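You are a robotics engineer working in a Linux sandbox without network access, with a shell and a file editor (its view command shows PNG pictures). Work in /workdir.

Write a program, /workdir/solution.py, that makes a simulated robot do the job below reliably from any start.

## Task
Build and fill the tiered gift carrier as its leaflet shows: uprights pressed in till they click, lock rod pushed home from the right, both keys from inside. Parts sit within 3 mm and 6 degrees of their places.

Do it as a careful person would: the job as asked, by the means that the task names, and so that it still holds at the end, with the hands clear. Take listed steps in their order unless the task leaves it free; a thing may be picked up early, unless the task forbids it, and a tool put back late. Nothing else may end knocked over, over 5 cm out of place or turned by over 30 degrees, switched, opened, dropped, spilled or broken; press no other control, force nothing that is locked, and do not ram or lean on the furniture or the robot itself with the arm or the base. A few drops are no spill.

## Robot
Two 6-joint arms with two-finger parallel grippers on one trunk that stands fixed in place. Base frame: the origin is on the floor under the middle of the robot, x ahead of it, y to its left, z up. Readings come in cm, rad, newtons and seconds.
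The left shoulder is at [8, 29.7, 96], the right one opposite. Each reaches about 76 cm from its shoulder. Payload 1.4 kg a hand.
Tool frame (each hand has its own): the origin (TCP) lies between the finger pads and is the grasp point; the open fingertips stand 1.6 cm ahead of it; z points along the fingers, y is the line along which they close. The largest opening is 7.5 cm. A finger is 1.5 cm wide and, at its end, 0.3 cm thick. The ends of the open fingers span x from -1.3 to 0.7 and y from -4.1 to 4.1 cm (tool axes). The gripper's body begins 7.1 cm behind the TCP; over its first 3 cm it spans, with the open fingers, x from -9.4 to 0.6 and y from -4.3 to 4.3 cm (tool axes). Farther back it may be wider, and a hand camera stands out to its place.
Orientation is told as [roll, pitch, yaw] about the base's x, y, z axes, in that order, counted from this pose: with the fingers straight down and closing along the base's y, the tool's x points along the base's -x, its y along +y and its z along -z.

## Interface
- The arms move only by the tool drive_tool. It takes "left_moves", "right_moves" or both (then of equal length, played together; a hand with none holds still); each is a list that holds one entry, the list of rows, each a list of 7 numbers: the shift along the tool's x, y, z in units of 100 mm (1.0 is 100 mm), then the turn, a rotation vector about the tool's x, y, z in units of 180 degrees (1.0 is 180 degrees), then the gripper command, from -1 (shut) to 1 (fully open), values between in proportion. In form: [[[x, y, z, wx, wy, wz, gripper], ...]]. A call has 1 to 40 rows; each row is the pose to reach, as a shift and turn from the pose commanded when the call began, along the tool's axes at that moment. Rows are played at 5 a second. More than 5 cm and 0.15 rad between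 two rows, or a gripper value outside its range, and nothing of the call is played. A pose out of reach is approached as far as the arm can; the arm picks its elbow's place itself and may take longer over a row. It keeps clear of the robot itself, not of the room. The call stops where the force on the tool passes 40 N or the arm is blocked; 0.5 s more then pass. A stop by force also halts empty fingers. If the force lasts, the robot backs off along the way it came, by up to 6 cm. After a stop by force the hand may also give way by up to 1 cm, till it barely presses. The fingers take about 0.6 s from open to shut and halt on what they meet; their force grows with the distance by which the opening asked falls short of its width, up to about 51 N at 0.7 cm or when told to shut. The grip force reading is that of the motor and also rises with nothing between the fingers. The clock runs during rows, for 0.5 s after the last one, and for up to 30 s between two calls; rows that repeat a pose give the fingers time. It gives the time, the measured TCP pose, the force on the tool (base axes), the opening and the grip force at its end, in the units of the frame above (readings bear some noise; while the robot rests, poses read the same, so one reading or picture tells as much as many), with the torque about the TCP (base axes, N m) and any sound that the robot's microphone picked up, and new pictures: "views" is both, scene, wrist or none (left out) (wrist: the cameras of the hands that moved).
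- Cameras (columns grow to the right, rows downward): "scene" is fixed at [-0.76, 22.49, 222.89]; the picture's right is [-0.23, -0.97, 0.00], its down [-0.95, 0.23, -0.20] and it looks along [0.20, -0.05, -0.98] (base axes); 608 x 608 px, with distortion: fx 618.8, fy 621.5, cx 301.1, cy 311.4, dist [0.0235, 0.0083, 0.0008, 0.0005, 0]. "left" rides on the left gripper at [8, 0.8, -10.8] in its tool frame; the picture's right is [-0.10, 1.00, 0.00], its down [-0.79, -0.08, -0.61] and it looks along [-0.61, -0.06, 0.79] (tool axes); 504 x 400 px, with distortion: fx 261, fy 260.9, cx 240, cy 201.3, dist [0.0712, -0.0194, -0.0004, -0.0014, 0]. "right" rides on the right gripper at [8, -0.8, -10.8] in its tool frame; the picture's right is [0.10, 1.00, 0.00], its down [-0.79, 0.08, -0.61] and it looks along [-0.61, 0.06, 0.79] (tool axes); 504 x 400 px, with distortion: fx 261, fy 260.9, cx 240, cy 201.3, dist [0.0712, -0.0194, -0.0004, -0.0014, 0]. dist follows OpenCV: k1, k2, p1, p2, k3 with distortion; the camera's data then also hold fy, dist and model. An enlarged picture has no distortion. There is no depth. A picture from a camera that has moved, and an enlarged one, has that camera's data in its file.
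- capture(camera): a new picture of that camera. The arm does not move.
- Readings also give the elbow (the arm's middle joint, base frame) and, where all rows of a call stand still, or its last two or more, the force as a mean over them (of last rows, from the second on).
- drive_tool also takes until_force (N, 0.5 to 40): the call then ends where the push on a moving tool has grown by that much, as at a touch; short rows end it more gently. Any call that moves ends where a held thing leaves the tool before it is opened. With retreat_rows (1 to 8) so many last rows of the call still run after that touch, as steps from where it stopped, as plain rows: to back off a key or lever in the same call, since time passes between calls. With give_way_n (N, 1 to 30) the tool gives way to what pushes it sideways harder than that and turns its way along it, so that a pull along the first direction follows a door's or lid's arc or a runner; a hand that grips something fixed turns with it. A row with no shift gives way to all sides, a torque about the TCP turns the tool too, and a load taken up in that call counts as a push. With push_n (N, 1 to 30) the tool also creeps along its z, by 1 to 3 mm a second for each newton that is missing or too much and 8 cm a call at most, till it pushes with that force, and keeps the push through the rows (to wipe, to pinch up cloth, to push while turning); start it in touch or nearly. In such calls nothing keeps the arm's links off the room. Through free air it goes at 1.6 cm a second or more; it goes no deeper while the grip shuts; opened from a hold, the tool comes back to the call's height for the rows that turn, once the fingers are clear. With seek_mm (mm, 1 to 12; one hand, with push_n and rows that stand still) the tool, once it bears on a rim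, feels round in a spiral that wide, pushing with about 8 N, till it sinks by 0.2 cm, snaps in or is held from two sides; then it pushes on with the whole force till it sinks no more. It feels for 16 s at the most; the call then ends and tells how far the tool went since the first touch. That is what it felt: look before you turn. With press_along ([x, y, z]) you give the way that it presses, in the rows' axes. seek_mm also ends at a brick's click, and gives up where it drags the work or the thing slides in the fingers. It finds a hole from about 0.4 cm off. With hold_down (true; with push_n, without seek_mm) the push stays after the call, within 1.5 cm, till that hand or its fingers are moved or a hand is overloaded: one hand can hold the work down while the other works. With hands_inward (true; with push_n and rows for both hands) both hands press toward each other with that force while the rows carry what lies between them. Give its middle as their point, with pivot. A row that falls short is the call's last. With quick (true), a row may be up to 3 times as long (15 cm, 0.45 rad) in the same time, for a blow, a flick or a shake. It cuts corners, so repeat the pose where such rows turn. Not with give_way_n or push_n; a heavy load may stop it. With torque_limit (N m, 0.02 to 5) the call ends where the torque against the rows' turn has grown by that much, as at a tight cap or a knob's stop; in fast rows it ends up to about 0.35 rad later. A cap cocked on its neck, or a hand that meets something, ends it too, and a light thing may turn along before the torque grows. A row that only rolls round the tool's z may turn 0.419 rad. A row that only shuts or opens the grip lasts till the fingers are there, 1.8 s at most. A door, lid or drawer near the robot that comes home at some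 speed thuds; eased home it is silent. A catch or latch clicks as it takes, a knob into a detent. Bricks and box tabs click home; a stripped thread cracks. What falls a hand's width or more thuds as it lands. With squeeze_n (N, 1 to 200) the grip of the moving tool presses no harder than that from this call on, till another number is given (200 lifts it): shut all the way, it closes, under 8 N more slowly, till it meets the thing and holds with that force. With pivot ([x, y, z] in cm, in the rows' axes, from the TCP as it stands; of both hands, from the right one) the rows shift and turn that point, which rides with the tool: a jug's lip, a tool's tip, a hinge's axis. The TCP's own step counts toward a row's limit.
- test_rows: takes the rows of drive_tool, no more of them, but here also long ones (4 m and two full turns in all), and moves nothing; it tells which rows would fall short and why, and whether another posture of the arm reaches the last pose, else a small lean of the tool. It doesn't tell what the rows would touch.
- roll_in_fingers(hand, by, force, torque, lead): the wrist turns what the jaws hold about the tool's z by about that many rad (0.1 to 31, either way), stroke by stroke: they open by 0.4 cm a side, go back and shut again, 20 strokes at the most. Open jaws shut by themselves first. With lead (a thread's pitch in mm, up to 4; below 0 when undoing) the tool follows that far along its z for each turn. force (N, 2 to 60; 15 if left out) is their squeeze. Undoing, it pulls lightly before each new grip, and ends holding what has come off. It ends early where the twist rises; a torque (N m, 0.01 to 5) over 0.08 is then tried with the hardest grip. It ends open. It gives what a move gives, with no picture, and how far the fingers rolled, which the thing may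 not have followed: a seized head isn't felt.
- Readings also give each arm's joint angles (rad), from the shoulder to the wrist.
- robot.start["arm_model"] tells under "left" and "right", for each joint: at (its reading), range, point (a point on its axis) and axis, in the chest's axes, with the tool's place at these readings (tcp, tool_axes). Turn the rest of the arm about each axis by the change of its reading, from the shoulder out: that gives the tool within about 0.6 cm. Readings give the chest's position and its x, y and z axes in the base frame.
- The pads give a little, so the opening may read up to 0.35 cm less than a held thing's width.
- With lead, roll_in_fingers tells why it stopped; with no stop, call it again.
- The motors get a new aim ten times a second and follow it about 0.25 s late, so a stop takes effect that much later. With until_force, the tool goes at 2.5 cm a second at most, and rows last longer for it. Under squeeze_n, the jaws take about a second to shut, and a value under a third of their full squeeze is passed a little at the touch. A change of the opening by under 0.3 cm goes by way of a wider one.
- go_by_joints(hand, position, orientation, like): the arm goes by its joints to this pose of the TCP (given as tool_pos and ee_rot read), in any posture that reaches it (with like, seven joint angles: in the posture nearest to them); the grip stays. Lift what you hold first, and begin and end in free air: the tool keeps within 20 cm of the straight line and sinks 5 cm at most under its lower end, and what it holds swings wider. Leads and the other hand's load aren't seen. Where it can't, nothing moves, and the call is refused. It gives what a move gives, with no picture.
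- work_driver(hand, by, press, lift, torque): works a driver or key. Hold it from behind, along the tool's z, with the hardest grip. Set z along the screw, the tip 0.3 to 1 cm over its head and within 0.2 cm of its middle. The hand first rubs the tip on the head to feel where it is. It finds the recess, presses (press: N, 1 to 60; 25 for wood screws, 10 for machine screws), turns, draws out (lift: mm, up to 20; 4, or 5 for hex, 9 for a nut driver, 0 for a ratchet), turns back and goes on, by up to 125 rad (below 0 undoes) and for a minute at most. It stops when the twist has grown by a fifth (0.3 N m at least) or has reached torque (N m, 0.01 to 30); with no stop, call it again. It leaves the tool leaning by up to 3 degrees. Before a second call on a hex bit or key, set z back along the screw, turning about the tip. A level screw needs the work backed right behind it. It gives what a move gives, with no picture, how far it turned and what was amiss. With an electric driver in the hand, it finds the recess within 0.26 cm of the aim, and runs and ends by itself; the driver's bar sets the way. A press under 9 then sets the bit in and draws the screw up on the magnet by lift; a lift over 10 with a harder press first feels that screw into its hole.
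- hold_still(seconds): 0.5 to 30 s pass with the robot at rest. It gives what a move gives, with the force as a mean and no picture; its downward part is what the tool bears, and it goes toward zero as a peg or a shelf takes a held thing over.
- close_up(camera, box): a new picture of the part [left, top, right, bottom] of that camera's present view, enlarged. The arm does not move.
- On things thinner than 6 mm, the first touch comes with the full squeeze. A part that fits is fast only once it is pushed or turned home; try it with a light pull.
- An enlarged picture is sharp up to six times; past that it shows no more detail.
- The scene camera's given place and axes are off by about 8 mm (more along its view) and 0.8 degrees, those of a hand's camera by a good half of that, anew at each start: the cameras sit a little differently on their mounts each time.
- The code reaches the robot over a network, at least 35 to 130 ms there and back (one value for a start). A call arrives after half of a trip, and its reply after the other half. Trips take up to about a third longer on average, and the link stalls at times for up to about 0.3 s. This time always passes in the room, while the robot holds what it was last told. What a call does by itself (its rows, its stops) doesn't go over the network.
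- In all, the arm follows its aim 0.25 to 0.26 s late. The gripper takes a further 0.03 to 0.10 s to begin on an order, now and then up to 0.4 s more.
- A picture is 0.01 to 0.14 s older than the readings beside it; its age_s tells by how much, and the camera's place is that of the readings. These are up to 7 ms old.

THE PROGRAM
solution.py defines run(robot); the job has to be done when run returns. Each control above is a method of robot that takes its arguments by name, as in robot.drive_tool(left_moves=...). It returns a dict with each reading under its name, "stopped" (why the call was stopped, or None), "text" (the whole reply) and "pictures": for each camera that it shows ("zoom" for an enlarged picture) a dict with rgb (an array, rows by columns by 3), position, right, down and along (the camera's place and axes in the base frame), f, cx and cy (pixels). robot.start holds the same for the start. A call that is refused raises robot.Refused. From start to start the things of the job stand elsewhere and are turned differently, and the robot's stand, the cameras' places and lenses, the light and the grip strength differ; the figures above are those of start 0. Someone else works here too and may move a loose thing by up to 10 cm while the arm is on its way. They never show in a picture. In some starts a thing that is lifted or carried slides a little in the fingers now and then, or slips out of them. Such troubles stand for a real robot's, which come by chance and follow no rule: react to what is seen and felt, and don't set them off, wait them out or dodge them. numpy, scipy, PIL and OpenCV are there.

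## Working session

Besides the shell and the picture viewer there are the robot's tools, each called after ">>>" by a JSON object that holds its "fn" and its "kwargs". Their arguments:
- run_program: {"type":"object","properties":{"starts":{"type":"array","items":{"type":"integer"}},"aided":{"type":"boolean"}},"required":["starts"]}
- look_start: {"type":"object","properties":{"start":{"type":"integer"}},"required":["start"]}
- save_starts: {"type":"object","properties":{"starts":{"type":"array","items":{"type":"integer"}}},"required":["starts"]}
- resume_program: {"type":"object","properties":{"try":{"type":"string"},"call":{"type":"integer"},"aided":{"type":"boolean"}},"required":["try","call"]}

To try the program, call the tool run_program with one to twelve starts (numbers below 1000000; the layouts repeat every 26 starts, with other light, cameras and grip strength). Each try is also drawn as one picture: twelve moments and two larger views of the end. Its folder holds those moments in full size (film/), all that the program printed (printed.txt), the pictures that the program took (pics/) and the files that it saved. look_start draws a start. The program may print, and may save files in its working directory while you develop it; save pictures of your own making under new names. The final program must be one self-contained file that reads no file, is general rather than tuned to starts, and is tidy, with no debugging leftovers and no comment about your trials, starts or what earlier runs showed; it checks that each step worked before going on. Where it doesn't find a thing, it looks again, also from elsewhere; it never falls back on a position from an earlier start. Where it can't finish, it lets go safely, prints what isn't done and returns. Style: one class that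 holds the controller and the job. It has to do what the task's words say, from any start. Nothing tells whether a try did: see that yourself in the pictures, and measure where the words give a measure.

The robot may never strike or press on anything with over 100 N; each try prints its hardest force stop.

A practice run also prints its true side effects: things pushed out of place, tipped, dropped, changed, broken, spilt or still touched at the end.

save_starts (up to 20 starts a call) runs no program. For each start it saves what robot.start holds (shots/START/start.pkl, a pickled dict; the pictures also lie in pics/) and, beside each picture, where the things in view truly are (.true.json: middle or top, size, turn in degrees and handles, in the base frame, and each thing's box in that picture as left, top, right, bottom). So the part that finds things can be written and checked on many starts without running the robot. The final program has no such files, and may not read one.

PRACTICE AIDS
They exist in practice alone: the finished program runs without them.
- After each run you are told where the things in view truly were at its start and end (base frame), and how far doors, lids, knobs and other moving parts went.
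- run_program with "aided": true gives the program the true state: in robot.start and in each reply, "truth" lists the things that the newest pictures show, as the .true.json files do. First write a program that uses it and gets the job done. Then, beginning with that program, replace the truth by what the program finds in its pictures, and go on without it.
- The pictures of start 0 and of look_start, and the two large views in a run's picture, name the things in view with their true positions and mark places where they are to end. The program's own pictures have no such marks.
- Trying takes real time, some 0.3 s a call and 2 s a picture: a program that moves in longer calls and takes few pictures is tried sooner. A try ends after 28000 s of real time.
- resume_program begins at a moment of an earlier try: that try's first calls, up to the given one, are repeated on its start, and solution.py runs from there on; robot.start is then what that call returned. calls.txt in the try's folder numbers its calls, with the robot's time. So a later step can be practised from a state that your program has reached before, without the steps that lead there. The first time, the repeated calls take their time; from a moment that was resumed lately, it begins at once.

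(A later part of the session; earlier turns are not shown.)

```bash
cd /workdir && cat src/f_class.py src/g_motion.py
```

```text
# ---------------------------------------------------------------- the leaflet

TIERS = ('round', 'slotted', 'lid')
CLEARANCE = 2.0  # how far a travelling hand keeps from everything
SURE = 0.87  # the credit from which on a part is not taken for anything else


def leaflet():
    """The steps in their order. Places are in the base's frame: x to the right, y away from the robot, z up.

    A part comes in along its path of offsets from the place; it is lined up afresh at each of them.
    """
    steps = []

    def add(name, kind, place, path, support=None, colours=None, holes=()):
        steps.append(Record(name=name, kind=kind, place=place, path=[np.array(offset, float) for offset in path],
                            support=support, colours=colours, holes=holes, part=None, seat=None, done=False))
        return steps[-1]

    def lowered(*heights):
        return [Z * height for height in heights]

    sides = (('left', -1), ('right', 1))
    uprights = [add(f'{name} upright', 'upright', flat(8.7 * side, 0, 1.8), lowered(3.0, 1.55)) for name, side in sides]
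    lower = add('round-welled tray', 'round', flat(0, 0, 1.8), lowered(19.0, 17.4, 14.6, 1.0))
    for depth, y in (('back', 1), ('front', -1)):
        for name, side in sides:
            add(f'{depth} {name} tin', 'tin', flat(3.6 * side, 2.6 * y, 2.8), lowered(5.0, 1.3), lower,
                ['blue' if side == y else 'green'])
    upper = add('slotted tray', 'slotted', flat(0, 0, 5.7), lowered(15.1, 13.5, 10.7, 1.0), lower)
    for name, x, colours in (('left', -4.6, ['white']), ('right', 4.6, ['white']), ('middle', 0, ['orange', 'gold'])):
        add(f'{name} tea finger', 'finger', flat(x, 0, 6.7), lowered(5.0, 1.3), upper, colours)
    add('lid', 'lid', flat(0, 0, 9.6), lowered(11.2, 9.6, 6.8, 1.0), upper)
    add('lock rod', 'rod', flat(9.28, 0, 11.9), [X * left for left in (21.1, 19.8, 18.5, 11.9, 10.6, 2.4, 1.1)],
        holes=np.array([(8.7, 0, 11.9), (0, 0, 11.9)]))
    add('handle bar', 'bar', flat(0, 0, 16.52), lowered(4.8, 3.35))
    for (name, side), upright in zip(sides, uprights):
        add(f'{name} key', 'key', flat(8.1 * side, 0, 17.72, math.pi * (side < 0)),
            [(-2.6 * side, 0, 1.6), (-2.5 * side, 0, 0.3)], upright)
    return steps


class Setback(Exception):
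    """Something did not go as planned."""


class CarrierBuilder:
    """Keeps one joint estimate of the arms' errors, the cameras and the parts, and builds the carrier with it."""

    def __init__(self, robot):
        self.robot, start = robot, robot.start
        self.random = np.random.default_rng(0)
        self.kinds, self.steps = all_kinds(), leaflet()
        self.jaws, self.palm = (jaw_shape(-1), jaw_shape(1)), palm_shape()
        self.links = [block((-4, -4.5, -4), (4, 4.5, 30.5)), block((-5, -4, -4), (3.5, 4, 29)), wrist_shape()]
        self.trunk = block((-30, -38, 0), (15, 38, 125), 0), np.eye(4)
        self.state, self.doubt = np.zeros(0), np.zeros((0, 0))
        self.table = self.add_node(None, flat(0, 0, 74))
        self.loosen(self.table, self.table.local, (0, 0, 0.3), 0)
        self.scene = self.add_camera('scene', None, camera_frame(start['pictures']['scene']), (0.8, 0.8, 1.5), 0.8)
        self.hands = [self.add_hand(name, side) for name, side in (('left', 1), ('right', -1))]
        self.parts = [self.add_part('base', ['wood'])] + [self.add_part(step.kind, step.colours) for step in self.steps]
        self.base, self.stands, self.area, self.clicks = self.parts[0], None, None, 0
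        for hand in self.hands:
            hand.haze = self.allot(1)
        self.note(start)

    # ------------------------------------------------------------ the estimate

    def allot(self, count, variance=0.0):
        start = len(self.state)
        self.state, self.doubt = np.pad(self.state, (0, count)), np.pad(self.doubt, (0, count))
        self.doubt[start:, start:] = variance * np.eye(count)
        return slice(start, start + count)

    def forget(self, slot, variance=0.0):
        self.state[slot] = self.doubt[slot] = self.doubt[:, slot] = 0
        self.doubt[slot, slot] = variance * np.eye(slot.stop - slot.start)

    def add_node(self, parent, local, **details):
        return Record(parent=parent, local=local, slot=self.allot(6), arm=None, **details)

    def add_camera(self, name, parent, frame, shifts, turns):
        local = frame if parent is None else inverse(parent.reading) @ frame
        camera = self.add_node(parent, local, name=name, lens=lens_of(self.robot.start['pictures'][name]))
        self.loosen(camera, frame, shifts, turns)
        return camera

    def add_hand(self, name, side):
        start = self.robot.start
        arm = make_arm(start['arm_model'][name], pose(start['chest position']))
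        reading, angles = tool_reading(start, name)
        hand = Record(name=name, side=side, arm=arm, parent=None, slot=self.allot(24, 1.0), reading=reading, angles=angles,
                      aim=reading, errors=error_twists(arm, angles), asked=7.5, load=None, guides=[])
        hand.camera = self.add_camera(name, hand, camera_frame(start['pictures'][name]), (0.3, 0.3, 0.7), 0.35)
        return hand

    def add_part(self, name, colours):
        kind = self.kinds[name]
        return self.add_node(self.table, np.eye(4), name=name, kind=kind, shape=kind.shape, colours=colours or kind.colours,
                             known=False, credit=0.0, failed=[])

    def pose_of(self, node, state=None):
        state = self.state if state is None else state
        if node.arm:
            return screw(node.errors @ state[node.slot]) @ node.reading
        local = node.local @ screw(state[node.slot])
        return self.pose_of(node.parent, state) @ local if node.parent else local

    def middle(self, part):
        return apply(self.pose_of(part), part.shape.middle)

    def rates_of(self, node):
        """The twist of a node for each entry of the state."""
        rates = self.rates_of(node.parent) if node.parent else np.zeros((6, len(self.state)))
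        rates[:, node.slot] = node.errors if node.arm else carried(self.pose_of(node))
        return rates

    def loosen(self, node, frame, shifts, turns):
        """Grow the doubt about a node by shifts (cm) along and turns (degrees) about the axes of a frame."""
        twists = carried(inverse(self.pose_of(node))) @ freedom(frame, shifts, turns)
        self.doubt[node.slot, node.slot] += twists @ twists.T

    def distrust(self, hand):
        """Grow the doubt about an arm's errors."""
        self.doubt[hand.slot, hand.slot] += np.diag([0.03] * 18 + [9.0] * 6)

    def pin(self, hand, point, direction, miss):
        """Learn from touch: a point of the load is not `miss` off its line through the carrier, as was thought."""
        row = np.r_[direction, np.cross(point, direction)] @ (self.rates_of(hand.load) - self.rates_of(self.base))
        if miss ** 2 > 4 * (row @ self.doubt @ row + 0.08 ** 2):
            self.distrust(hand)
        gain = self.doubt @ row / (row @ self.doubt @ row + 0.08 ** 2)
        self.state, self.doubt = self.state - gain * miss, self.doubt - np.outer(gain, row @ self.doubt)

    def attach(self, part, parent, frame, shifts, turns, axes=None):
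        """Start afresh with a part that is at about this pose and moves with the parent."""
        part.parent, part.local, part.known, part.credit = parent, inverse(self.pose_of(parent)) @ frame, True, 1.0
        self.forget(part.slot)
        self.loosen(part, pose(self.middle(part)) if axes is None else axes, shifts, turns)

    def note(self, reply):
        """Take in the readings. The part of a tool's error that no model explains is renewed as the arm moves."""
        for hand in self.hands:
            reading, angles = tool_reading(reply, hand.name)
            keep = math.exp(-max(0.0, np.linalg.norm(angles - hand.angles) - 0.002) / 0.6)
            rest = slice(hand.slot.stop - 6, hand.slot.stop)
            self.state[rest] *= keep
            self.doubt[rest] *= keep
            self.doubt[:, rest] *= keep
            self.doubt[rest, rest] += (1 - keep ** 2) * np.eye(6)
            hand.reading, hand.angles, hand.errors = reading, angles, error_twists(hand.arm, angles)
            hand.opening, hand.squeeze = reply[hand.name + '_opening'], reply[hand.name + '_grasp_force']

    def reading_for(self, hand, tool):
        """What the arm reads when its tool truly has this pose."""
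        reading, angles = tool, hand.angles
        for _ in range(3):
            found = joint_angles(hand.arm, reading)
            angles = found if np.isfinite(found).all() else angles
            reading = screw(-error_twists(hand.arm, angles) @ self.state[hand.slot]) @ tool
        return reading

    def height(self):
        return self.pose_of(self.table)[2, 3]

    def bodies(self, parts):
        return [(part.shape, self.pose_of(part)) for part in parts if part.known]

    def gripper(self, tool, opening):
        jaws = [(jaw, tool @ pose(side * Y * opening / 2)) for jaw, side in zip(self.jaws, (-1, 1))]
        return jaws + [(self.palm, tool)]

    def arm_bodies(self, hand, angles):
        """Blocks around the upper arm, the forearm and the wrist."""
        tool, axes, points = chain(hand.arm, angles)
        wrist = apply(tool, hand.arm.wrist_in_tool)
        frames = []
        for start, end in ((points[1], points[2]), (points[2], points[3]), (wrist, points[3])):
            ahead = unit(end - start)
            frames.append(pose(start, np.array([np.cross(axes[1], ahead), axes[1], ahead]).T))
        return list(zip(self.links, frames))

    def posture(self, hand):
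        """The joint angles as they truly are."""
        angles = joint_angles(hand.arm, self.pose_of(hand))
        return angles if np.isfinite(angles).all() else hand.angles

    def robot_bodies(self, hand):
        return self.gripper(self.pose_of(hand), hand.opening) + self.arm_bodies(hand, self.posture(hand))

    def other(self, hand):
        return self.hands[hand is self.hands[0]]

    # ------------------------------------------------------------ moving

    def call(self, control, **arguments):
        try:
            return getattr(self.robot, control)(**arguments)
        except self.robot.Refused as refusal:
            raise Setback(f'the robot refused: {refusal}') from None

    def play(self, hand, aims, opening=None, **options):
        """Lead the hand's command through these poses."""
        hand.asked = hand.asked if opening is None else opening
        grip = float(np.clip(2 * hand.asked / 7.5 - 1, -1, 1))
        for start in range(0, len(aims), 20):
            moves = [inverse(hand.aim) @ aim for aim in aims[start:start + 20]]
            rows = [[*(move[:3, 3] / 10).tolist(), *(turn_of(move) / math.pi).tolist(), grip] for move in moves]
            reply = self.call('drive_tool', **{hand.name + '_moves': [rows]}, **options)
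            self.note(reply)
            self.clicks += any(sound in str(reply.get('heard')) for sound in ('snap', 'click'))
            hand.aim = hand.aim @ pose(moves[-1][:3, 3], turn(turn_of(moves[-1])))
            if reply['stopped'] or 'out of reach' in reply['text']:
                hand.aim = hand.reading
                raise Setback(reply['stopped'] or 'the arm does not reach')
            if 'leant on' in reply['text']:
                raise Setback('the arm touched something')

    def aim_at(self, hand, aim, step=2.0, **options):
        distance, angle = apart(hand.aim, aim)
        count = max(1, math.ceil(max(distance / step, angle / 0.1)))
        self.play(hand, [blend(hand.aim, aim, (k + 1) / count) for k in range(count)], **options)

    def glide(self, hand, tool, step=2.0, **options):
        """Go straight to a true pose of the tool; the command keeps its present lead over the reading."""
        self.aim_at(hand, self.reading_for(hand, tool) @ inverse(hand.reading) @ hand.aim, step, **options)
        self.check_lead(hand, 2.8)

    def check_lead(self, hand, most):
        """The arm must have followed its command; if not, the command comes back to it."""
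        if apart(hand.aim, hand.reading)[0] > most:
            self.aim_at(hand, blend(hand.aim, hand.reading, 0.9))
            if apart(hand.aim, hand.reading)[0] > 0.7 * most:
                hand.aim = hand.reading
            raise Setback('the arm is held back')

    def set_jaws(self, hand, opening, **options):
        self.play(hand, [hand.aim], opening, **options)

    def close_in(self, hand, tool, tolerance, point=(0, 0, 0), way=None, tries=4):
        """Correct till a point that rides with the tool is where this pose has it; along the way it matters less.

        False if something holds the hand back.
        """
        free = hand.aim[:3, 3] - hand.reading[:3, 3]
        for _ in range(tries):
            error = apply(tool, point) - apply(self.pose_of(hand), point)
            if way is not None:
                error -= 0.7 * way * (error @ way)
            if np.linalg.norm(error) < tolerance and apart(tool, self.pose_of(hand))[1] < 0.12 * tolerance:
                break
            self.glide(hand, tool)
            if np.linalg.norm(hand.aim[:3, 3] - hand.reading[:3, 3] - free) > 1.1:
                return False
        return True

    def feel(self, hand, tool, way, press, reach):
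        """Go on along the line through a pose till the command leads by `press`, or to `reach` beyond that pose."""
        for _ in range(12):
            gone = (self.pose_of(hand)[:3, 3] - tool[:3, 3]) @ way
            if (hand.aim[:3, 3] - hand.reading[:3, 3]) @ way > press or gone > reach:
                break
            self.glide(hand, shifted(tool, way * (gone + 0.35)), 0.8)

    def obstacles(self, hand, leave=None):
        parts = [part for part in self.parts if part is not leave and part is not hand.load]
        return self.bodies(parts) + self.robot_bodies(self.other(hand)) + [self.trunk]

    def free_gaps(self, points):
        """How far points are above the table and short of the stands behind the parts."""
        gaps = points[:, 2] - self.height()
        if self.stands:
            limits = np.where(points[:, 1] > self.stands.split + 3, self.stands.left, self.stands.right)
            gaps = np.minimum(gaps, np.maximum(limits, self.stands.least) - points[:, 0])
        return gaps

    def path_gaps(self, hand, path, obstacles):
        """The clearance of the hand, its wrist and its load at each posture of a path."""
        held = [(hand.load.shape, inverse(self.pose_of(hand)) @ self.pose_of(hand.load))] if hand.load else []
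        skin = skins(self.gripper(np.eye(4), max(hand.opening, hand.asked)) + held)
        points = np.array([np.vstack([apply(chain(hand.arm, angles)[0], skin), skins(self.arm_bodies(hand, angles)[2:])])
                           for angles in path])
        crowd = points.reshape(-1, 3)
        return np.minimum(gap_to(crowd, obstacles), self.free_gaps(crowd)).reshape(len(path), -1).min(1)

    def detours(self, hand, start, goal):
        """Ways (lists of postures) to the goal: by raised postures, backed off the ends, and around the front."""
        random, ways = self.random, [[start, goal]]
        backs = [-chain(hand.arm, end)[0][:3, 2] for end in (start, goal)]
        for count in range(360):
            shares = np.sort(random.random(2) * 0.3 + (0, 0.7)) if count % 2 else random.random(1)
            vias = list(start + np.outer(shares, goal - start))
            first, last = (swerved(hand.arm, end, random.uniform(0, 14) * Z + random.uniform(0, 8) * back)
                           for end, back in zip((start, goal), backs))
            if count % 3 == 0:
                vias = [swerved(hand.arm, via, random.normal((-8, 0, 2), (6, 4, 3)))
                        for via in start + np.outer(random.uniform((0.2, 0.7), (0.7, 1)), goal - start)]
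            else:
                vias += (0.08 + count / 1200) * random.normal((0, -1.2, -0.2, 0.8, 0, 0), 0.7, (len(vias), 6))
            ways.append([start, *([first] * (count % 5 < 2)), *vias[:count % 7], *([last] * (count % 4 < 2)), goal])
        return ways

    def route(self, hand, goal):
        """Postures from here to the goal along a short way that keeps well clear of everything; a load is kept low."""
        start, obstacles = self.posture(hand), self.obstacles(hand)
        ends = np.minimum(self.path_gaps(hand, [start, goal], obstacles), CLEARANCE) - 0.25

        def lengths(way):
            return np.r_[0, np.cumsum(np.linalg.norm(np.diff(way, axis=0) * (50, 45, 35, 25, 20, 12), axis=1) + 1e-6)]

        def along(way, shares):
            return np.array([np.interp(shares * lengths(way)[-1], lengths(way), joint) for joint in np.transpose(way)]).T

        def effort(way):
            if not np.isfinite(way).all():
                return np.inf
            tools = np.array([chain(hand.arm, angles)[0] for angles in way])
            if joint_room(hand.arm, tools[1:-1]).min(initial=1) < 0.03:
                return np.inf
            tolls = 1 + (hand.load is not None) * ((tools[:, 2, 3] - self.height()) / 8) ** 2
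            return np.diff(lengths(way)) @ (tolls[:-1] + tolls[1:])

        def want(way, spacing):
            length = lengths(way)[-1]
            shares = np.linspace(0, 1, 2 + math.ceil(length / spacing))
            needed = np.minimum(np.minimum(ends[0] + 0.12 * length * shares, ends[1] + 0.12 * length * shares[::-1]), CLEARANCE)
            return ((needed - self.path_gaps(hand, along(way, shares), obstacles)) / np.maximum(needed, 0.3)).max()

        best, least = None, 0.6
        for cost, way in sorted(((effort(way), way) for way in self.detours(hand, start, goal)), key=lambda entry: entry[0]):
            if cost < np.inf and least > 0 and want(way, 9.0) < max(least - 0.03, 0) and (lack := want(way, 2.0)) < least:
                best, least = way, lack
        if best is None:
            raise Setback('the way is not free')
        for _ in range(150 if hand.load else 0):
            way, number = list(along(best, np.linspace(0, 1, 6)) if len(best) < 6 else best), self.random.integers(1, 5)
            smooth = (way[number - 1] + 2 * way[number] + way[number + 1]) / 4
            way[number] = swerved(hand.arm, smooth, self.random.normal(-Z, 2.5))
            if effort(way) < effort(best) and want(way, 9.0) <= max(least, 0) and want(way, 2.0) <= max(least, 0):
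                best = way
        shares = np.linspace(0, 1, 3 + math.ceil(lengths(best)[-1] / (2.4 if least <= 0 else 1.6)))[1:]
        return along(best, shares - 0.6 * np.sin(2 * math.pi * shares) / (2 * math.pi))

    def travel(self, hand, tool, opening=None):
        """Take the tool through free air to a true pose."""
        if opening is not None and abs(opening - hand.asked) > 0.2:
            self.set_jaws(hand, opening)
        reading = self.reading_for(hand, tool)
        if joint_room(hand.arm, np.array([tool, reading])).min() < 0:
            raise Setback('the arm does not reach')
        path = self.route(hand, joint_angles(hand.arm, tool))
        leads = np.linspace(np.nan_to_num(joint_angles(hand.arm, hand.aim) - self.posture(hand)),
                            joint_angles(hand.arm, reading) - path[-1], len(path))
        aims, last = [], hand.aim
        for aim in (chain(hand.arm, angles)[0] for angles in path + leads):
            distance, angle = apart(last, aim)
            count = math.ceil(max(distance / 4.8, angle / 0.145, 0.1))
            aims += [blend(last, aim, (k + 1) / count) for k in range(count)]
            last = aim
        self.play(hand, aims)
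        self.check_lead(hand, 2.4 if hand.load else 1.3)

    def park(self, hand):
        """Swing an arm out to the side, and as far back as it takes to leave the scene camera its view."""
        work = np.array(list(product(range(28, 60, 4), range(-32, 33, 4), (75, 88))), float)

        def cost(tool):
            bodies = self.gripper(tool, 5.0) + self.arm_bodies(hand, joint_angles(hand.arm, tool))
            return hidden(np.array(self.robot.start['pictures']['scene']['position']), work, bodies).mean() - tool[0, 3] / 300

        tool = min((flat(*hand.arm.points[0, :2], height, heading * DEG * hand.side) @ pose(X * reach, DOWN)
                    for heading, reach, height in ((90, 25, 100), (115, 25, 100), (130, 32, 96))), key=cost)
        if apart(self.pose_of(hand), tool)[0] > 4:
            self.travel(hand, tool)
```

```bash
cd /workdir && cat src/h_vision.py src/i_plan.py
```

```text
    # ------------------------------------------------------------ looking

    def picture(self, camera, points=None):
        """A new picture, enlarged so that it just holds the points."""
        size = camera.lens.size
        half, middle = size / 2, size / 2
        if points is not None:
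            pixels, depths = project(Record(frame=self.pose_of(camera), **vars(camera.lens)), points)
            pixels, finest = np.clip(pixels, 0, size), 0.028 * camera.lens.f / max(depths.mean(), 1.0)
            half = min(max((np.ptp(pixels, axis=0) / size).max() + 0.04, 1 / 6, finest), 1) * size / 2
            middle = np.clip((pixels.min(0) + pixels.max(0)) / 2, half, size - half)
        reply = self.call('close_up', camera=camera.name, box=np.r_[middle - half, middle + half].round().astype(int).tolist())
        view = make_view(reply['pictures']['zoom'], self.pose_of(camera))
        view.camera = camera
        return view

    def screens(self, leave=()):
        """All that can hide something: both arms and the parts."""
        parts = [part for part in self.parts if not among(part, leave)]
        return self.bodies(parts) + [body for hand in self.hands for body in self.robot_bodies(hand)]

    def haze_rates(self, view, node):
        """How a node seems to shift with the state: a hand's camera misjudges the distance of the hand's load."""
        hand, rates = view.camera.parent, np.zeros((3, len(self.state)))
        if hand and node is hand.load:
            rates[:, hand.haze.start] = node.kind.haze * unit(self.middle(node) - view.frame[:3, 3])
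        return rates

    def see(self, view, nodes, least=0.55, others=None):
        """Fit the nodes' shapes to the view together and learn from those that match. Each is told its match."""
        view.frame = self.pose_of(view.camera)
        owners = visible_edges(view, self.bodies(nodes), self.screens(nodes) if others is None else others, -10)
        amounts = np.bincount(owners.owner, owners.weight, len(nodes))
        for node in nodes:
            node.match, node.amount = 0.0, 0.0
        nodes = [node for node, amount in zip(nodes, amounts) if amount > 6]
        if not nodes:
            return
        rates = np.array([self.rates_of(node) for node in nodes]) - self.rates_of(view.camera)
        hazes = np.array([self.haze_rates(view, node) for node in nodes])
        rates[:, :3] += hazes
        sizes, axes = np.linalg.eigh(self.doubt)
        root = axes * np.sqrt(np.maximum(sizes, 0))
        sizes, axes = np.linalg.svd(np.vstack(rates) @ root, full_matrices=False)[1:]
        basis = root @ axes[sizes > 1e-5].T

        def posed(values):
            state = self.state + basis @ values
            back = view.frame @ inverse(self.pose_of(view.camera, state))
            return [(node.shape, shifted(back @ self.pose_of(node, state), haze @ state)) for node, haze in zip(nodes, hazes)]

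        result = fit(view, posed, rates @ basis, self.screens(nodes) if others is None else others, least)
        if result:
            self.state = self.state + basis @ result.values
            self.doubt = self.doubt - basis @ (np.eye(len(result.values)) - result.spread) @ basis.T
            view.frame = self.pose_of(view.camera)
            for node, match, amount in zip(nodes, result.matches, result.amounts):
                node.match, node.amount = min(1.0, match / node.shape.clarity), amount

    def known(self):
        return [part for part in self.parts if part.known]

    def agreement(self, parts):
        """How much of the parts' edges the last view confirmed, and how much it should have shown."""
        parts = [part for part in parts if part.known]
        return np.array([sum(part.match * part.amount for part in parts), sum(part.amount for part in parts)])

    def family(self, part):
        return [other for other in self.known() if other is part or other.parent is part]

    def unsettle(self, part, shifts, turns):
        """Grow the doubt about a part in the ways that it can have shifted."""
        if part.parent.arm:
            self.loosen(part, self.pose_of(part.parent) @ pose(Z), (0.4, 0.02, 0.4), (0.7, 8, 0.7))
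        else:
            self.loosen(part, pose(self.middle(part)), shifts, turns)

    def reconsider(self, view, prior, witnesses, good, doubt_more):
        """If the witnesses fit less than well, fit the view afresh with more doubt; keep that if it is clearly better.

        The prior is the estimate as it was before the view; it is returned with the doubt that proved right.
        """
        support, shown = self.agreement(witnesses)
        if shown < 8 or support > good * shown:
            return prior
        steady, scores = (self.state, self.doubt), [(part.match, part.amount) for part in self.known()]
        self.state, self.doubt = prior[0], prior[1].copy()
        doubt_more()
        looser = self.state, self.doubt
        self.see(view, self.known())
        better, visible = self.agreement(witnesses)
        if better > max(support + 2, (support / shown + 0.1) * visible, 0.55 * visible):
            return looser
        self.state, self.doubt = steady
        for part, score in zip(self.known(), scores):
            part.match, part.amount = score
        return prior

    def study(self, view, suspect=None, shifts=0.5, turns=7):
        """Learn from a view. A poor fit may mean that the suspect has shifted, or that an arm is far off its reading."""
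        prior = self.state, self.doubt
        self.see(view, self.known())
        if suspect:
            prior = self.reconsider(view, prior, self.family(suspect), 0.8, lambda: self.unsettle(suspect, shifts, turns))
        for hand in self.hands:
            witnesses = [part for part in self.known() if (part is hand.load) != (view.camera is hand.camera)]
            prior = self.reconsider(view, prior, witnesses, 0.7, lambda: self.distrust(hand))

    def look(self, camera, points=None, suspect=None, shifts=0.5, turns=7):
        self.study(self.picture(camera, points), suspect, shifts, turns)

    def blur(self, hand, tool, part, twists):
        """How much of the doubt (twists) about a part would be left after a picture taken with the tool there."""
        view = Record(frame=tool @ inverse(self.pose_of(hand)) @ self.pose_of(hand.camera), **vars(hand.camera.lens))
        screens = self.bodies(other for other in self.parts if other is not part) + self.gripper(tool, 6.0)
        edges = visible_edges(view, self.bodies([part]), screens)
        rows = (edges.normals[:, None] @ edges.rates)[:, 0] @ twists
        return np.sqrt(np.trace(np.linalg.inv(rows.T @ (rows * edges.weight[:, None]) + np.eye(twists.shape[1]))))

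    def sight_jaws(self, hand):
        """Learn how a camera sits on its hand from the open jaws."""
        tool = self.pose_of(hand)
        view = self.picture(hand.camera, apply(tool, corners((-2, -4.6, -2), (0.7, 4.6, 2.5))))
        jaws = [self.add_node(hand, inverse(tool) @ frame, shape=shape, known=True)
                for shape, frame in self.gripper(tool, hand.opening)[:2]]
        for jaw in jaws:
            self.loosen(jaw, tool, 0.04, 0.15)
        self.see(view, jaws, 0.5, [])

    def standing_at(self, point):
        """The known parts that take up this spot of the table."""
        spot = np.array([[*point[:2], self.height() + 0.6]])
        return [part for part in self.known()
                if gap_to(spot, [(block(part.shape.hull.min(0), part.shape.hull.max(0), 0), self.pose_of(part))])[0] < 0.4]

    def admit(self, view, candidates, doubtful, frame, worth):
        """Take a sighting for one of the candidates, which are all alike; it ousts doubtful parts of less credit."""
        middle = apply(frame, candidates[0].shape.middle)
        rivals = self.standing_at(middle)
        for rival in rivals:
            if among(rival, candidates) and np.linalg.norm(self.middle(rival) - middle) < 2.5:
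                rival.credit = max(rival.credit, worth)
        part = min(candidates, key=lambda part: part.known * (part.credit - 0.5 * among(part, rivals)))
        ousted = rivals + [part] if part.known else rivals
        if all(among(other, doubtful) and other.credit < worth - 0.03 for other in ousted):
            for other in ousted:
                other.known = False
            self.lay(part, frame, 0.5, 4, view.camera)
            self.see(view, [part], 0.5)
            part.known, part.credit = part.match > 0.5, worth

    def find(self, views):
        """Search the views for the parts that aren't known for sure, the large ones first."""
        for names in (('base', 'round', 'slotted', 'lid', 'bar', 'upright'), ('rod', 'finger', 'tin'), ('key',)):
            doubtful = [part for part in self.parts if part.name in names and not (part.known and part.credit > SURE)]
            sorts, found = {}, []
            for part in doubtful:
                sorts.setdefault((part.name, *part.colours), []).append(part)
            for view in views if sorts else ():
                view.frame, screens = self.pose_of(view.camera), self.screens(doubtful)
                settled = self.bodies(part for part in self.parts if not among(part, doubtful))
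                colours = without(view, colour_map(view, self.height()), settled)
                for alike in sorts.values():
                    kind, wanted = alike[0].kind, alike[0].colours
                    found += [(worth, alike, view, inverse(view.frame) @ frame) for worth, frame in
                              sightings(view, colours, kind, kind.rest, wanted, self.height(), screens) if worth > 0.6]
            for worth, alike, view, local in sorted(found, key=lambda entry: -entry[0]):
                self.admit(view, alike, doubtful, self.pose_of(view.camera) @ local, worth)

    def lay(self, part, frame, shift, swing, camera):
        """Take a part as lying on the table where a camera shows it: it shares the errors of that camera's pose."""
        spot = frame @ inverse(part.kind.rest)
        point, yaw = pose((*spot[:2, 3], self.height())), yaw_of(spot) % (-math.pi if part.kind.even else 2 * math.pi)
        frame = point @ flat(0, 0, 0, yaw) @ part.kind.rest
        self.attach(part, self.table, frame, (shift, shift, 0.015), (0.1, 0.1, swing))
        rates = carried(inverse(point)) @ (self.rates_of(camera) - self.rates_of(self.table))
        sight = point[:3, 3] - self.pose_of(camera)[:3, 3]
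        rates[:3] -= np.outer(sight / sight[2], rates[2])
        rates[3:5] = 0
        spread = np.eye(len(self.state))
        spread[part.slot] += carried(inverse(frame) @ point) @ rates
        self.doubt = spread @ self.doubt @ spread.T

    # ------------------------------------------------------------ planning how to hold a part

    def make_leg(self, part, grips, frames, offsets, costs, spare, back, leans=(0,)):
        """Each grip with the part at each of the frames: the tool poses on the way there, and what each hand makes of them."""
        tools = np.array(frames)[None] @ np.array([grip.tool for grip in grips])[:, None]
        widths = np.array([[grip.width] for grip in grips])
        costs = np.hstack([costs + np.zeros(tools.shape[:2]) + ((widths + 1.5) * lean) ** 2 * 6 for lean in leans])
        tools = np.hstack([leaned(tools, widths, lean) for lean in leans])
        tools = np.stack([pose(offset) @ tools for offset in [0 * Z, *offsets]] + [tools @ pose(-Z * back)], axis=2)
        room = np.array([joint_room(hand.arm, tools).min(-1) for hand in self.hands])
        cost = np.where((room > 0.07) & (costs < 7), cramp(room), np.inf) + costs
        return Record(part=part, grips=grips, frames=list(frames) * len(leans), tools=tools, cost=cost, spare=spare,
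                      checked=np.zeros(cost.shape, bool),
                      obstacles=self.bodies(other for other in self.parts if other is not part) + [self.trunk])

    def check(self, leg, index):
        """Add what the clearances and the arm's errors cost for one way to hold the part."""
        hand, grip, least = self.hands[index[0]], leg.grips[index[1]], 9.0
        tools, own, beyond = leg.tools[index[1:]], [(leg.part.shape, leg.frames[index[2]])], 0.0
        for number, tool in enumerate(tools):
            movers = self.gripper(tool, grip.width + 2 * leg.spare)
            least = min(least, gap_between(movers, leg.obstacles), gap_between(movers, own) + 0.3 if number == 0 else 9)
            if least < 0.15:
                break
            body, arm = skins(movers), self.arm_bodies(hand, joint_angles(hand.arm, tool))[1:]
            body = body[np.linalg.norm(body - tool[:3, 3], axis=1) > 4.5]
            least = min(least, self.free_gaps(body).min() - 0.3, gap_between(arm, leg.obstacles[:-1]) - 0.9)
            beyond = max(beyond, -0.3 - self.free_gaps(skins(arm[1:])).min())
        extra = np.inf
        if least >= 0.15 and beyond < 2:
            true, read = joint_room(hand.arm, np.array([tools, [self.reading_for(hand, tool) for tool in tools]])).min(1)
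            if read > 0.015:
                extra = 2 * max(0.0, 0.7 - least) ** 2 / least + 12 * beyond ** 2 + max(0.0, cramp(read) - cramp(true))
        leg.checked[index], leg.cost[index] = True, leg.cost[index] + extra

    def grip_costs(self, part, grips):
        """For each hand and grip; those like one that has failed cost more."""
        costs = np.array([[grip.cost for grip in grips]] * 2)
        for hand, tool in part.failed:
            costs[int(hand is self.hands[1])] += [0.4 + 2 * math.exp(-(apart(tool, grip.tool)[1] / 0.25) ** 2) for grip in grips]
        return costs

    def best_of(self, leg, costs=0.0, only=None):
        """The cheapest way to do a single leg, with any hand or only one: the hand, its pose and the part's."""
        costs = costs + np.array([[0 if only is None or only is hand else np.inf] for hand in self.hands])
        for _ in range(1500):
            totals = leg.cost + costs[..., None]
            index = np.unravel_index(totals.argmin(), totals.shape)
            if not np.isfinite(totals[index]):
                break
            if leg.checked[index]:
                return self.hands[index[0]], leg.tools[index[1:]][0], leg.frames[index[2]]
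            self.check(leg, index)
        raise Setback('no hand gets there')

    def cheapest(self, part, pick, place, stage=None):
        """The cheapest way from the pick to the place, by way of a second grip at the stage if there is one."""
        grips = self.grip_costs(part, part.kind.grips)
        for _ in range(5000):
            first, second = pick.cost.min(-1) + grips, place.cost.min(-1) + grips
            if stage is None:
                totals = first + place.cost.min(-1)
                taking = giving = np.unravel_index(totals.argmin(), totals.shape)
                uses = []
            else:
                halves = [(half[..., None] + stage.cost).reshape(-1, len(stage.frames)) for half in (first, second)]
                totals = halves[0].min(0) + halves[1].min(0)
                taking, giving = (np.unravel_index(half[:, totals.argmin()].argmin(), first.shape) for half in halves)
                uses = [(stage, (*taking, totals.argmin())), (stage, (*giving, totals.argmin()))]
            if not np.isfinite(totals.min()):
                break
            uses = [(pick, (*taking, pick.cost[taking].argmin())), *uses, (place, (*giving, place.cost[giving].argmin()))]
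            waiting = [(leg, index) for leg, index in (uses[0], uses[-1], *uses[1:-1]) if not leg.checked[index]]
            if not waiting:
                (_, start), (leg, end) = uses[:2]
                return Record(part=part, cost=totals.min(), hand=self.hands[taking[0]], grip=part.kind.grips[taking[1]],
                              pick=pick.tools[start[1:]][0], goal=leg.frames[end[2]], staged=stage is not None,
                              astray=part.parent is self.base)
            self.check(*waiting[0])
        return None

    def places(self, part, step):
        """The poses, in the base's frame, in which the part may be let go, and their costs."""
        places = [(step.place @ twin, 0.0) for twin in part.kind.twins]
        if part.name == 'key':
            places = [(step.place @ pose((-short, 0, 0.06), turn(Y * 2 * DEG)), short ** 2) for short in (0.9, 1.3)]
        if part.name in ('finger', 'tin') and step.place[0, 3]:
            for lean in (7 * DEG, 12 * DEG):
                tipped = pose(Z * part.shape.hull[:, 0].max() * math.sin(lean), turn(-Y * lean * np.sign(step.place[0, 3])))
                places += [(step.place @ tipped @ twin, 40 * lean ** 2) for twin in part.kind.twins]
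        return places

    def stages(self, part):
        """Free spots on the table, near the robot, where the part could be set down for another grip."""
        others, spots = self.bodies(other for other in self.parts if other is not part), []
        low, high = self.area
        for x, y, yaw in self.random.uniform((low[0] + 2, low[1] + 2, 0), (50, high[1], 2 * math.pi), (5000, 3)):
            frame = flat(x, y, self.height(), yaw) @ part.kind.rest
            points = apply(frame, part.shape.skin)
            on_table = (points[:, :2] > low - 1).all() and (points[:, :2] < high + 3).all()
            if len(spots) < 150 and on_table and gap_to(points, others).min() > 1.5:
                spots.append(frame)
        return spots

    def plan(self, part, step, patient=True):
        """How to take a part to its place, or to a spot from which another grip can."""
        base, self.stands.least = self.site(step), skins(self.bodies([part]))[:, 0].max() + 1
        frames, costs = zip(*self.places(part, step))
        path = [offset + (step.place[:3, 3] - frames[0][:3, 3]) * (1, 1, 0) for offset in step.path]
        offsets = [base[:3, :3] @ offset for offset in path]
        offsets += [offsets[0] * share for share in (0.25, 0.5, 0.75) if np.linalg.norm(offsets[0]) > 8]
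        kind, lying = part.kind, [self.pose_of(part) @ twin for twin in part.kind.twins[:None if part.kind.even else 1]]
        pick = self.make_leg(part, kind.grips, lying, [Z * 2.5], 0.0, 0.5, 5.0, kind.leans)
        place = self.make_leg(part, kind.grips, [base @ frame for frame in frames], offsets, np.array(costs), 0.3, 0.0)
        plans = [self.cheapest(part, pick, place)]
        if plans[0] is None or plans[0].cost > 6 and patient:
            spots = self.stages(part)
            if spots:
                plans.append(self.cheapest(part, pick, place, self.make_leg(part, kind.grips, spots, [Z * 2.5], 1.5, 0.5, 5.0)))
        best = min((plan for plan in plans if plan), key=lambda plan: plan.cost, default=None)
        if best:
            best.path = [shifted(inverse(base) @ best.goal, offset) for offset in path + [0 * Z]]
        return best

    def vantage(self, hand, part, twists):
        """A pose of the tool, well clear of everything, from which its camera tells these freedoms of a part."""
        frame, middle = self.pose_of(part), self.middle(part)
        lead = pose(-EYE - (17 + part.shape.radius) * unit((-0.45, 0, 1)))
        tools = [flat(*middle, heading * DEG) @ pose(rotation=turn(-Y * tilt * DEG) @ DOWN) @ lead
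                 for heading in range(0, 360, 20) for tilt in (-10, 5, 20, 35)]
        tools = [tool for tool in tools if joint_room(hand.arm, tool) > 0.1]
        if not tools:
            raise Setback('no hand gets there')
        costs = [[4 * self.blur(hand, tool, part, twists) + 0.5 * apart(tool, self.pose_of(hand))[1]] for tool in tools]
        views = [Record(tool=inverse(frame) @ tool, width=5.0) for tool in tools]
        return self.best_of(self.make_leg(part, views, [frame], [X, -X, Y, -Y, -Z], np.array(costs), 0.5, 0.0), only=hand)[1]

    def fence(self):
        """The parts as they are laid out tell where there is table; a stand rises just behind them, on either side."""
        if self.base.known:
            laid_out = [self.base] + [part for part in self.parts if part.credit > 0.75 and part.name != 'key']
            points, (x, y, _) = skins(self.bodies(laid_out)), self.middle(self.base)
            left, right = (points[side * (points[:, 1] - y - 8) > 0, 0].max(initial=x + 14) + 4 for side in (1, -1))
            self.stands = Record(split=y + 8, left=left, right=right, least=0.0)
            self.area = points[:, :2].min(0), points[:, :2].max(0)

    def site(self, step):
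        """The base's frame, as the part that bears this step's part has it."""
        return self.pose_of(step.support.part) @ inverse(step.support.seat) if step.support else self.pose_of(self.base)

    def choose(self, step, patient):
        """The best plan among the loose parts that would do for a step."""
        parts = [part for part in self.known() if part.name == step.kind and step.colours in (None, part.colours)
                 and not any(other.part is part for other in self.steps)]
        astray = [part for part in parts if part.parent is self.base]
        plans = [plan for plan in (self.plan(part, step, patient) for part in astray or parts) if plan]
        if not plans:
            raise Setback('no hand can take it there' if parts else 'it is not found')
        return min(plans, key=lambda plan: plan.cost)
```

```bash
cd /workdir && sed -n 1,260p src/j_job.py
```

```text
    # ------------------------------------------------------------ keeping track of the parts

    def lost(self):
        return [part for part in self.parts if not part.known]

    def around(self, part, margin=3.0):
        return apply(self.pose_of(part), corners(part.shape.hull.min(0) - margin, part.shape.hull.max(0) + margin))

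    def review(self, views):
        """Forget the loose parts that the views don't show where they were, and search them for all that is lost."""
        for view in views:
            self.study(view)
            for part in self.known():
                if part.parent is self.table and part is not self.base and part.amount > 15 and part.match < 0.75:
                    part.known, part.credit = part.match > 0.35, min(part.credit, 0.72)
        self.find(views)

    def overview(self):
        for hand in self.hands:
            if not hand.load:
                self.park(hand)
        if self.base.known:
            for _ in range(2):
                self.look(self.scene, self.around(self.base, 12), self.base, (4, 4, 0), (0, 0, 12))
        self.review([self.picture(self.scene, ring((45, y, self.height()), Z, 30)) for y in (-42, 0, 42)])

    def scan(self, x, y):
        """Look down on the table from high above this spot."""
        hand = self.hands[int(y < 0)]
        spot = flat(x, y, self.height() + 22, math.atan2(y - 30 * hand.side, x) / 2)
        tools = np.array([spot @ pose(rotation=turn(-Y * tilt * DEG) @ DOWN) for tilt in range(0, 41, 10)])
        with suppress(Setback):
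            self.park(self.other(hand))
            self.travel(hand, tools[np.minimum(joint_room(hand.arm, tools), 0.1).argmax()], 7.5)
            self.review([self.picture(hand.camera)])

    def inspect(self, part):
        """Take a close look at a loose part."""
        hand = self.hands[int(self.middle(part)[1] < 0)]
        with suppress(Setback):
            self.park(self.other(hand))
            self.travel(hand, self.vantage(hand, part, freedom(pose(self.middle(part)), 0.1, 1)), 7.5)
            self.review([self.picture(hand.camera, self.around(part, 7))])

    def search_table(self):
        """Look for the lost parts from ever farther off the places where they were seen last."""
        spots = [(x, y) for x in (30, 46) for y in (-52, -36, -20, -6, 6, 20, 36, 52)]
        while spots and self.lost():
            last = self.pose_of(self.lost()[0])[:2, 3]
            spots.sort(key=lambda spot: np.linalg.norm(last - spot))
            self.scan(*spots.pop(0))

    def survey(self):
        for hand in self.hands:
            self.sight_jaws(hand)
        self.overview()
        self.fence()
        for y in (-30, -5, 30, 5):
            self.scan(38, y)
        self.fence()
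        for part in sorted(self.parts, key=lambda part: -self.middle(part)[1]):
            if part.known and part.credit < SURE:
                self.inspect(part)
        self.search_table()
        if not self.base.known:
            raise Setback('the base is not found')
        self.base.credit = 1.0
        self.fence()

    # ------------------------------------------------------------ taking and letting go

    def reach_for(self, plan):
        """Bring the open jaws around a part, looking on the way; tell how the part will sit in them."""
        part, hand = plan.part, plan.hand
        planned = self.pose_of(part)
        hold = inverse(planned) @ plan.pick
        self.park(self.other(hand))
        self.travel(hand, plan.pick @ pose(-5 * Z), min(7.5, plan.grip.width + 1.0))
        self.loosen(part, pose(self.middle(part)), (0.2, 0.2, 0), (0, 0, 2))
        self.review([self.picture(hand.camera)])
        for back in (2.0, 0.0):
            if part.known:
                self.look(hand.camera, self.around(part), part, (0.5, 0.5, 0), (0, 0, 7))
                part.known = part.match > 0.5
            if not part.known or apart(planned @ hold, self.pose_of(part) @ hold)[0] > 1.5:
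                raise Setback('it has been moved')
            if gap_between(self.gripper(self.pose_of(part) @ hold, hand.opening), self.obstacles(hand, part)) < 0:
                raise Setback('something lies in the way')
            self.glide(hand, self.pose_of(part) @ hold @ pose(-back * Z), 1.0)
        self.close_in(hand, self.pose_of(part) @ hold, 0.12, TIP * Z)
        miss = apply(inverse(self.pose_of(hand)) @ self.pose_of(part) @ hold, TIP * Z) - TIP * Z
        return pose(miss * (1, 0, 1)) @ inverse(plan.grip.tool)

    def take(self, plan):
        """Grip a part and, if it lies on the table, lift it."""
        part, hand, width = plan.part, plan.hand, plan.grip.width
        seat, lying = self.reach_for(plan), part.parent is self.table
        self.set_jaws(hand, 0.0, squeeze_n=part.kind.squeeze)
        if not max(0.15, width - 0.6) < hand.opening < width + 0.4:
            self.set_jaws(hand, min(7.5, max(width, hand.opening) + 1.0))
            self.unsettle(part, (0.5, 0.5, 0), (0, 0, 8))
            raise Setback('the jaws have not closed on it as they should')
        tool = self.pose_of(hand)
        self.attach(part, hand, tool @ seat, (0.12, 0.06, 0.12), (1.5, 3, 1.5), tool)
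        self.forget(hand.haze, 1.0)
        hand.load, hand.width = part, width
        if lying:
            self.glide(hand, shifted(tool, 3 * Z), 1.0)
            self.check_load(hand)

    def holds(self, hand):
        """Whether the load is still there. Slack jaws are given the time to shut."""
        if hand.load and hand.squeeze < 3:
            self.note(self.call('hold_still', seconds=1.5))
        return hand.load is not None and hand.opening > max(0.15, hand.width - 0.6)

    def check_grip(self, hand):
        if not self.holds(hand):
            raise Setback('it has slipped from the jaws')

    def check_load(self, hand):
        """Make sure of the load, and of how it sits in the jaws."""
        self.check_grip(hand)
        self.look(hand.camera, self.around(hand.load), hand.load)
        if hand.load.match < 0.4:
            raise Setback('it has shifted in the jaws')

    def withdraw(self, hand, distance=4.0):
        """Take the hand off the work along the freest of a few straight ways."""
        tool, obstacles = self.pose_of(hand), self.obstacles(hand)

        def worth(way):
            tools = np.array([shifted(tool, way * distance * share) for share in (0.12, 0.25, 0.5, 0.75, 1)])
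            gaps = [gap_between(self.gripper(other, hand.opening), obstacles) for other in tools]
            return min(gaps) + 0.05 * sum(gaps) - (joint_room(hand.arm, tools).min() < 0.02)

        self.glide(hand, shifted(tool, distance * max((-tool[:3, 2], Z, unit(Z - tool[:3, 2])), key=worth)), 1.0)

    def let_go(self, hand, parent, frame):
        part, hand.load = hand.load, None
        self.attach(part, parent, frame, 0.15, 1.5)
        self.set_jaws(hand, hand.width + 0.7)
        self.withdraw(hand)

    def drop_off(self, hand):
        """The last resort: lower the load where it is, till it rests on something, and let go."""
        part = hand.load
        depth = apply(self.pose_of(part), part.shape.hull)[:, 2].min() - self.height()
        with suppress(Setback):
            self.advance(hand, shifted(self.pose_of(hand), -depth * Z), -Z, searches=0)
        self.let_go(hand, self.table, self.pose_of(part))
        self.unsettle(part, 0.5, 6)

    def set_down(self, hand, frame):
        """Lay the load on the table."""
        part = hand.load
        self.travel(hand, self.tool_for(hand, shifted(frame, 2.5 * Z)))
        self.look(hand.camera, None, part)
        self.advance(hand, self.tool_for(hand, shifted(frame, -0.1 * Z)), -Z, searches=0)
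        self.let_go(hand, self.table, frame)
        self.lay(part, frame, 0.3, 3, hand.camera)
        self.look(hand.camera, self.around(part), part, (0.7, 0.7, 0), (0, 0, 10))

    def put_away(self, hand):
        """Lay the load on any free spot that this grip allows."""
        part, spots = hand.load, self.stages(hand.load)
        if not spots:
            raise Setback('there is no free spot on the table')
        grip = Record(tool=inverse(self.pose_of(part)) @ self.pose_of(hand), width=hand.width)
        costs = [0.02 * apart(spot, self.pose_of(part))[0] for spot in spots]
        self.set_down(hand, self.best_of(self.make_leg(part, [grip], spots, [Z * 2.5], costs, 0.4, 4.0), only=hand)[2])

    def recover(self):
        """After a setback: free the hands and find out where everything is."""
        for hand in self.hands:
            with suppress(Setback):
                if apart(hand.aim, hand.reading)[0] > 1.1:
                    self.aim_at(hand, blend(hand.aim, hand.reading, 0.7))
            with suppress(Setback):
                if hand.load and not self.holds(hand):
                    self.attach(hand.load, self.table, self.pose_of(hand.load), 1, 5)
                    hand.load.known, hand.load = False, None
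                    self.set_jaws(hand, hand.width + 0.7)
            with suppress(Setback):
                if self.path_gaps(hand, [self.posture(hand)], self.obstacles(hand))[0] < 1.5:
                    self.withdraw(hand)
        self.overview()
        for hand in self.hands:
            if hand.load:
                self.put_away(hand)
                self.overview()
        self.search_table()

    # ------------------------------------------------------------ fitting a part

    def tool_for(self, hand, frame):
        """The pose of the tool at which its load has this one."""
        return frame @ inverse(self.pose_of(hand.load)) @ self.pose_of(hand)

    def wiggle(self, hand, way, radius):
        """Lead the command out across the way and back in again, in two turns of a spiral."""
        aside, shares = np.linalg.svd(way[None])[2][1:], np.linspace(0, 1, 21)[1:, None]
        angles = 2 * math.pi * (2 * shares + self.random.random())
        offsets = radius * np.sin(math.pi * shares ** 0.7) * np.c_[np.cos(angles), np.sin(angles)] @ aside
        self.play(hand, [shifted(hand.aim, offset) for offset in offsets])

    def advance(self, hand, tool, way, point=(0, 0, 0), slack=0.15, enough=0.3, searches=5):
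        """Go on to a pose in moves that keep a point on its line; tell whether less than `enough` of the way is left.

        The command leads by a centimetre at the most. Where the hand is held back, it slides about under that light push.
        """
        def way_left():
            return (apply(tool, point) - apply(self.pose_of(hand), point)) @ way

        start = left = least = way_left()
        lead, stalls, searched = 0.0, 0, 0
        while left > slack and stalls < 14 and apart(hand.aim, hand.reading)[0] < 2.0:
            stride = min(left, 2.5, 0.35 + start - left) if lead < 0.4 else min(left, 0.35, 1.0 - lead)
            if lead > 0.8 and stalls >= 2 * searched + 2:
                if searched == (min(searches, 1) if left < enough else searches):
                    break
                self.wiggle(hand, way, 0.45 + 0.14 * searched)
                stride, searched = 0.0, searched + 1
            else:
                self.glide(hand, shifted(tool, -way * (left - stride)), 0.8)
            gain, left = left - way_left(), way_left()
            lead = max(0.0, lead + stride - gain) * (0.6 if gain > 0.25 else 1)
            stalls, searched, least = (0, 0, left) if left < least - 0.25 else (stalls + 1, searched, least)
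        if lead > 0.5:
            self.aim_at(hand, shifted(hand.aim, -way * (lead - 0.3)))
        return left < enough

    def nose(self, hand, place, way):
        """The corners of the load that go first, in the tool's frame."""
        hull = hand.load.shape.hull
        depths = hull @ (place[:3, :3].T @ way)
        return apply(inverse(self.pose_of(hand)) @ self.pose_of(hand.load), hull[depths > depths.max() - 0.6])

    def watch(self, hand, nose):
        """Look at the load and the carrier where they meet, from above and from the hand."""
        self.check_grip(hand)
        spot = apply(self.pose_of(hand), nose)
        focus = corners(spot.min(0) - 5, spot.max(0) + 5)
        self.look(self.scene, focus, self.base, (0.7, 0.7, 0), (0, 0, 3))
        above = self.agreement(self.family(self.base))
        self.look(hand.camera, focus, None if hand.guides else hand.load)
        support, shown = above + self.agreement(self.family(self.base))
        if support < 0.45 * shown - 8:
            raise Setback('the carrier has moved')
        for hole, axis in product(hand.guides, (1, 2)):
            rod, base = self.pose_of(hand.load), self.pose_of(self.base)
            point = apply(rod, X * apply(inverse(rod) @ base, hole)[0])
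            self.pin(hand, point, base[:3, axis], (point - apply(base, hole)) @ base[:3, axis])

    def line_up(self, hand, step, place, way, tolerance):
        """Bring the load to a pose in the base's frame, correcting and looking in turn."""
        heading = self.site(step)[:3, :3] @ way
        for _ in range(4):
            nose, tool = self.nose(hand, place, way), self.tool_for(hand, self.site(step) @ place)
```

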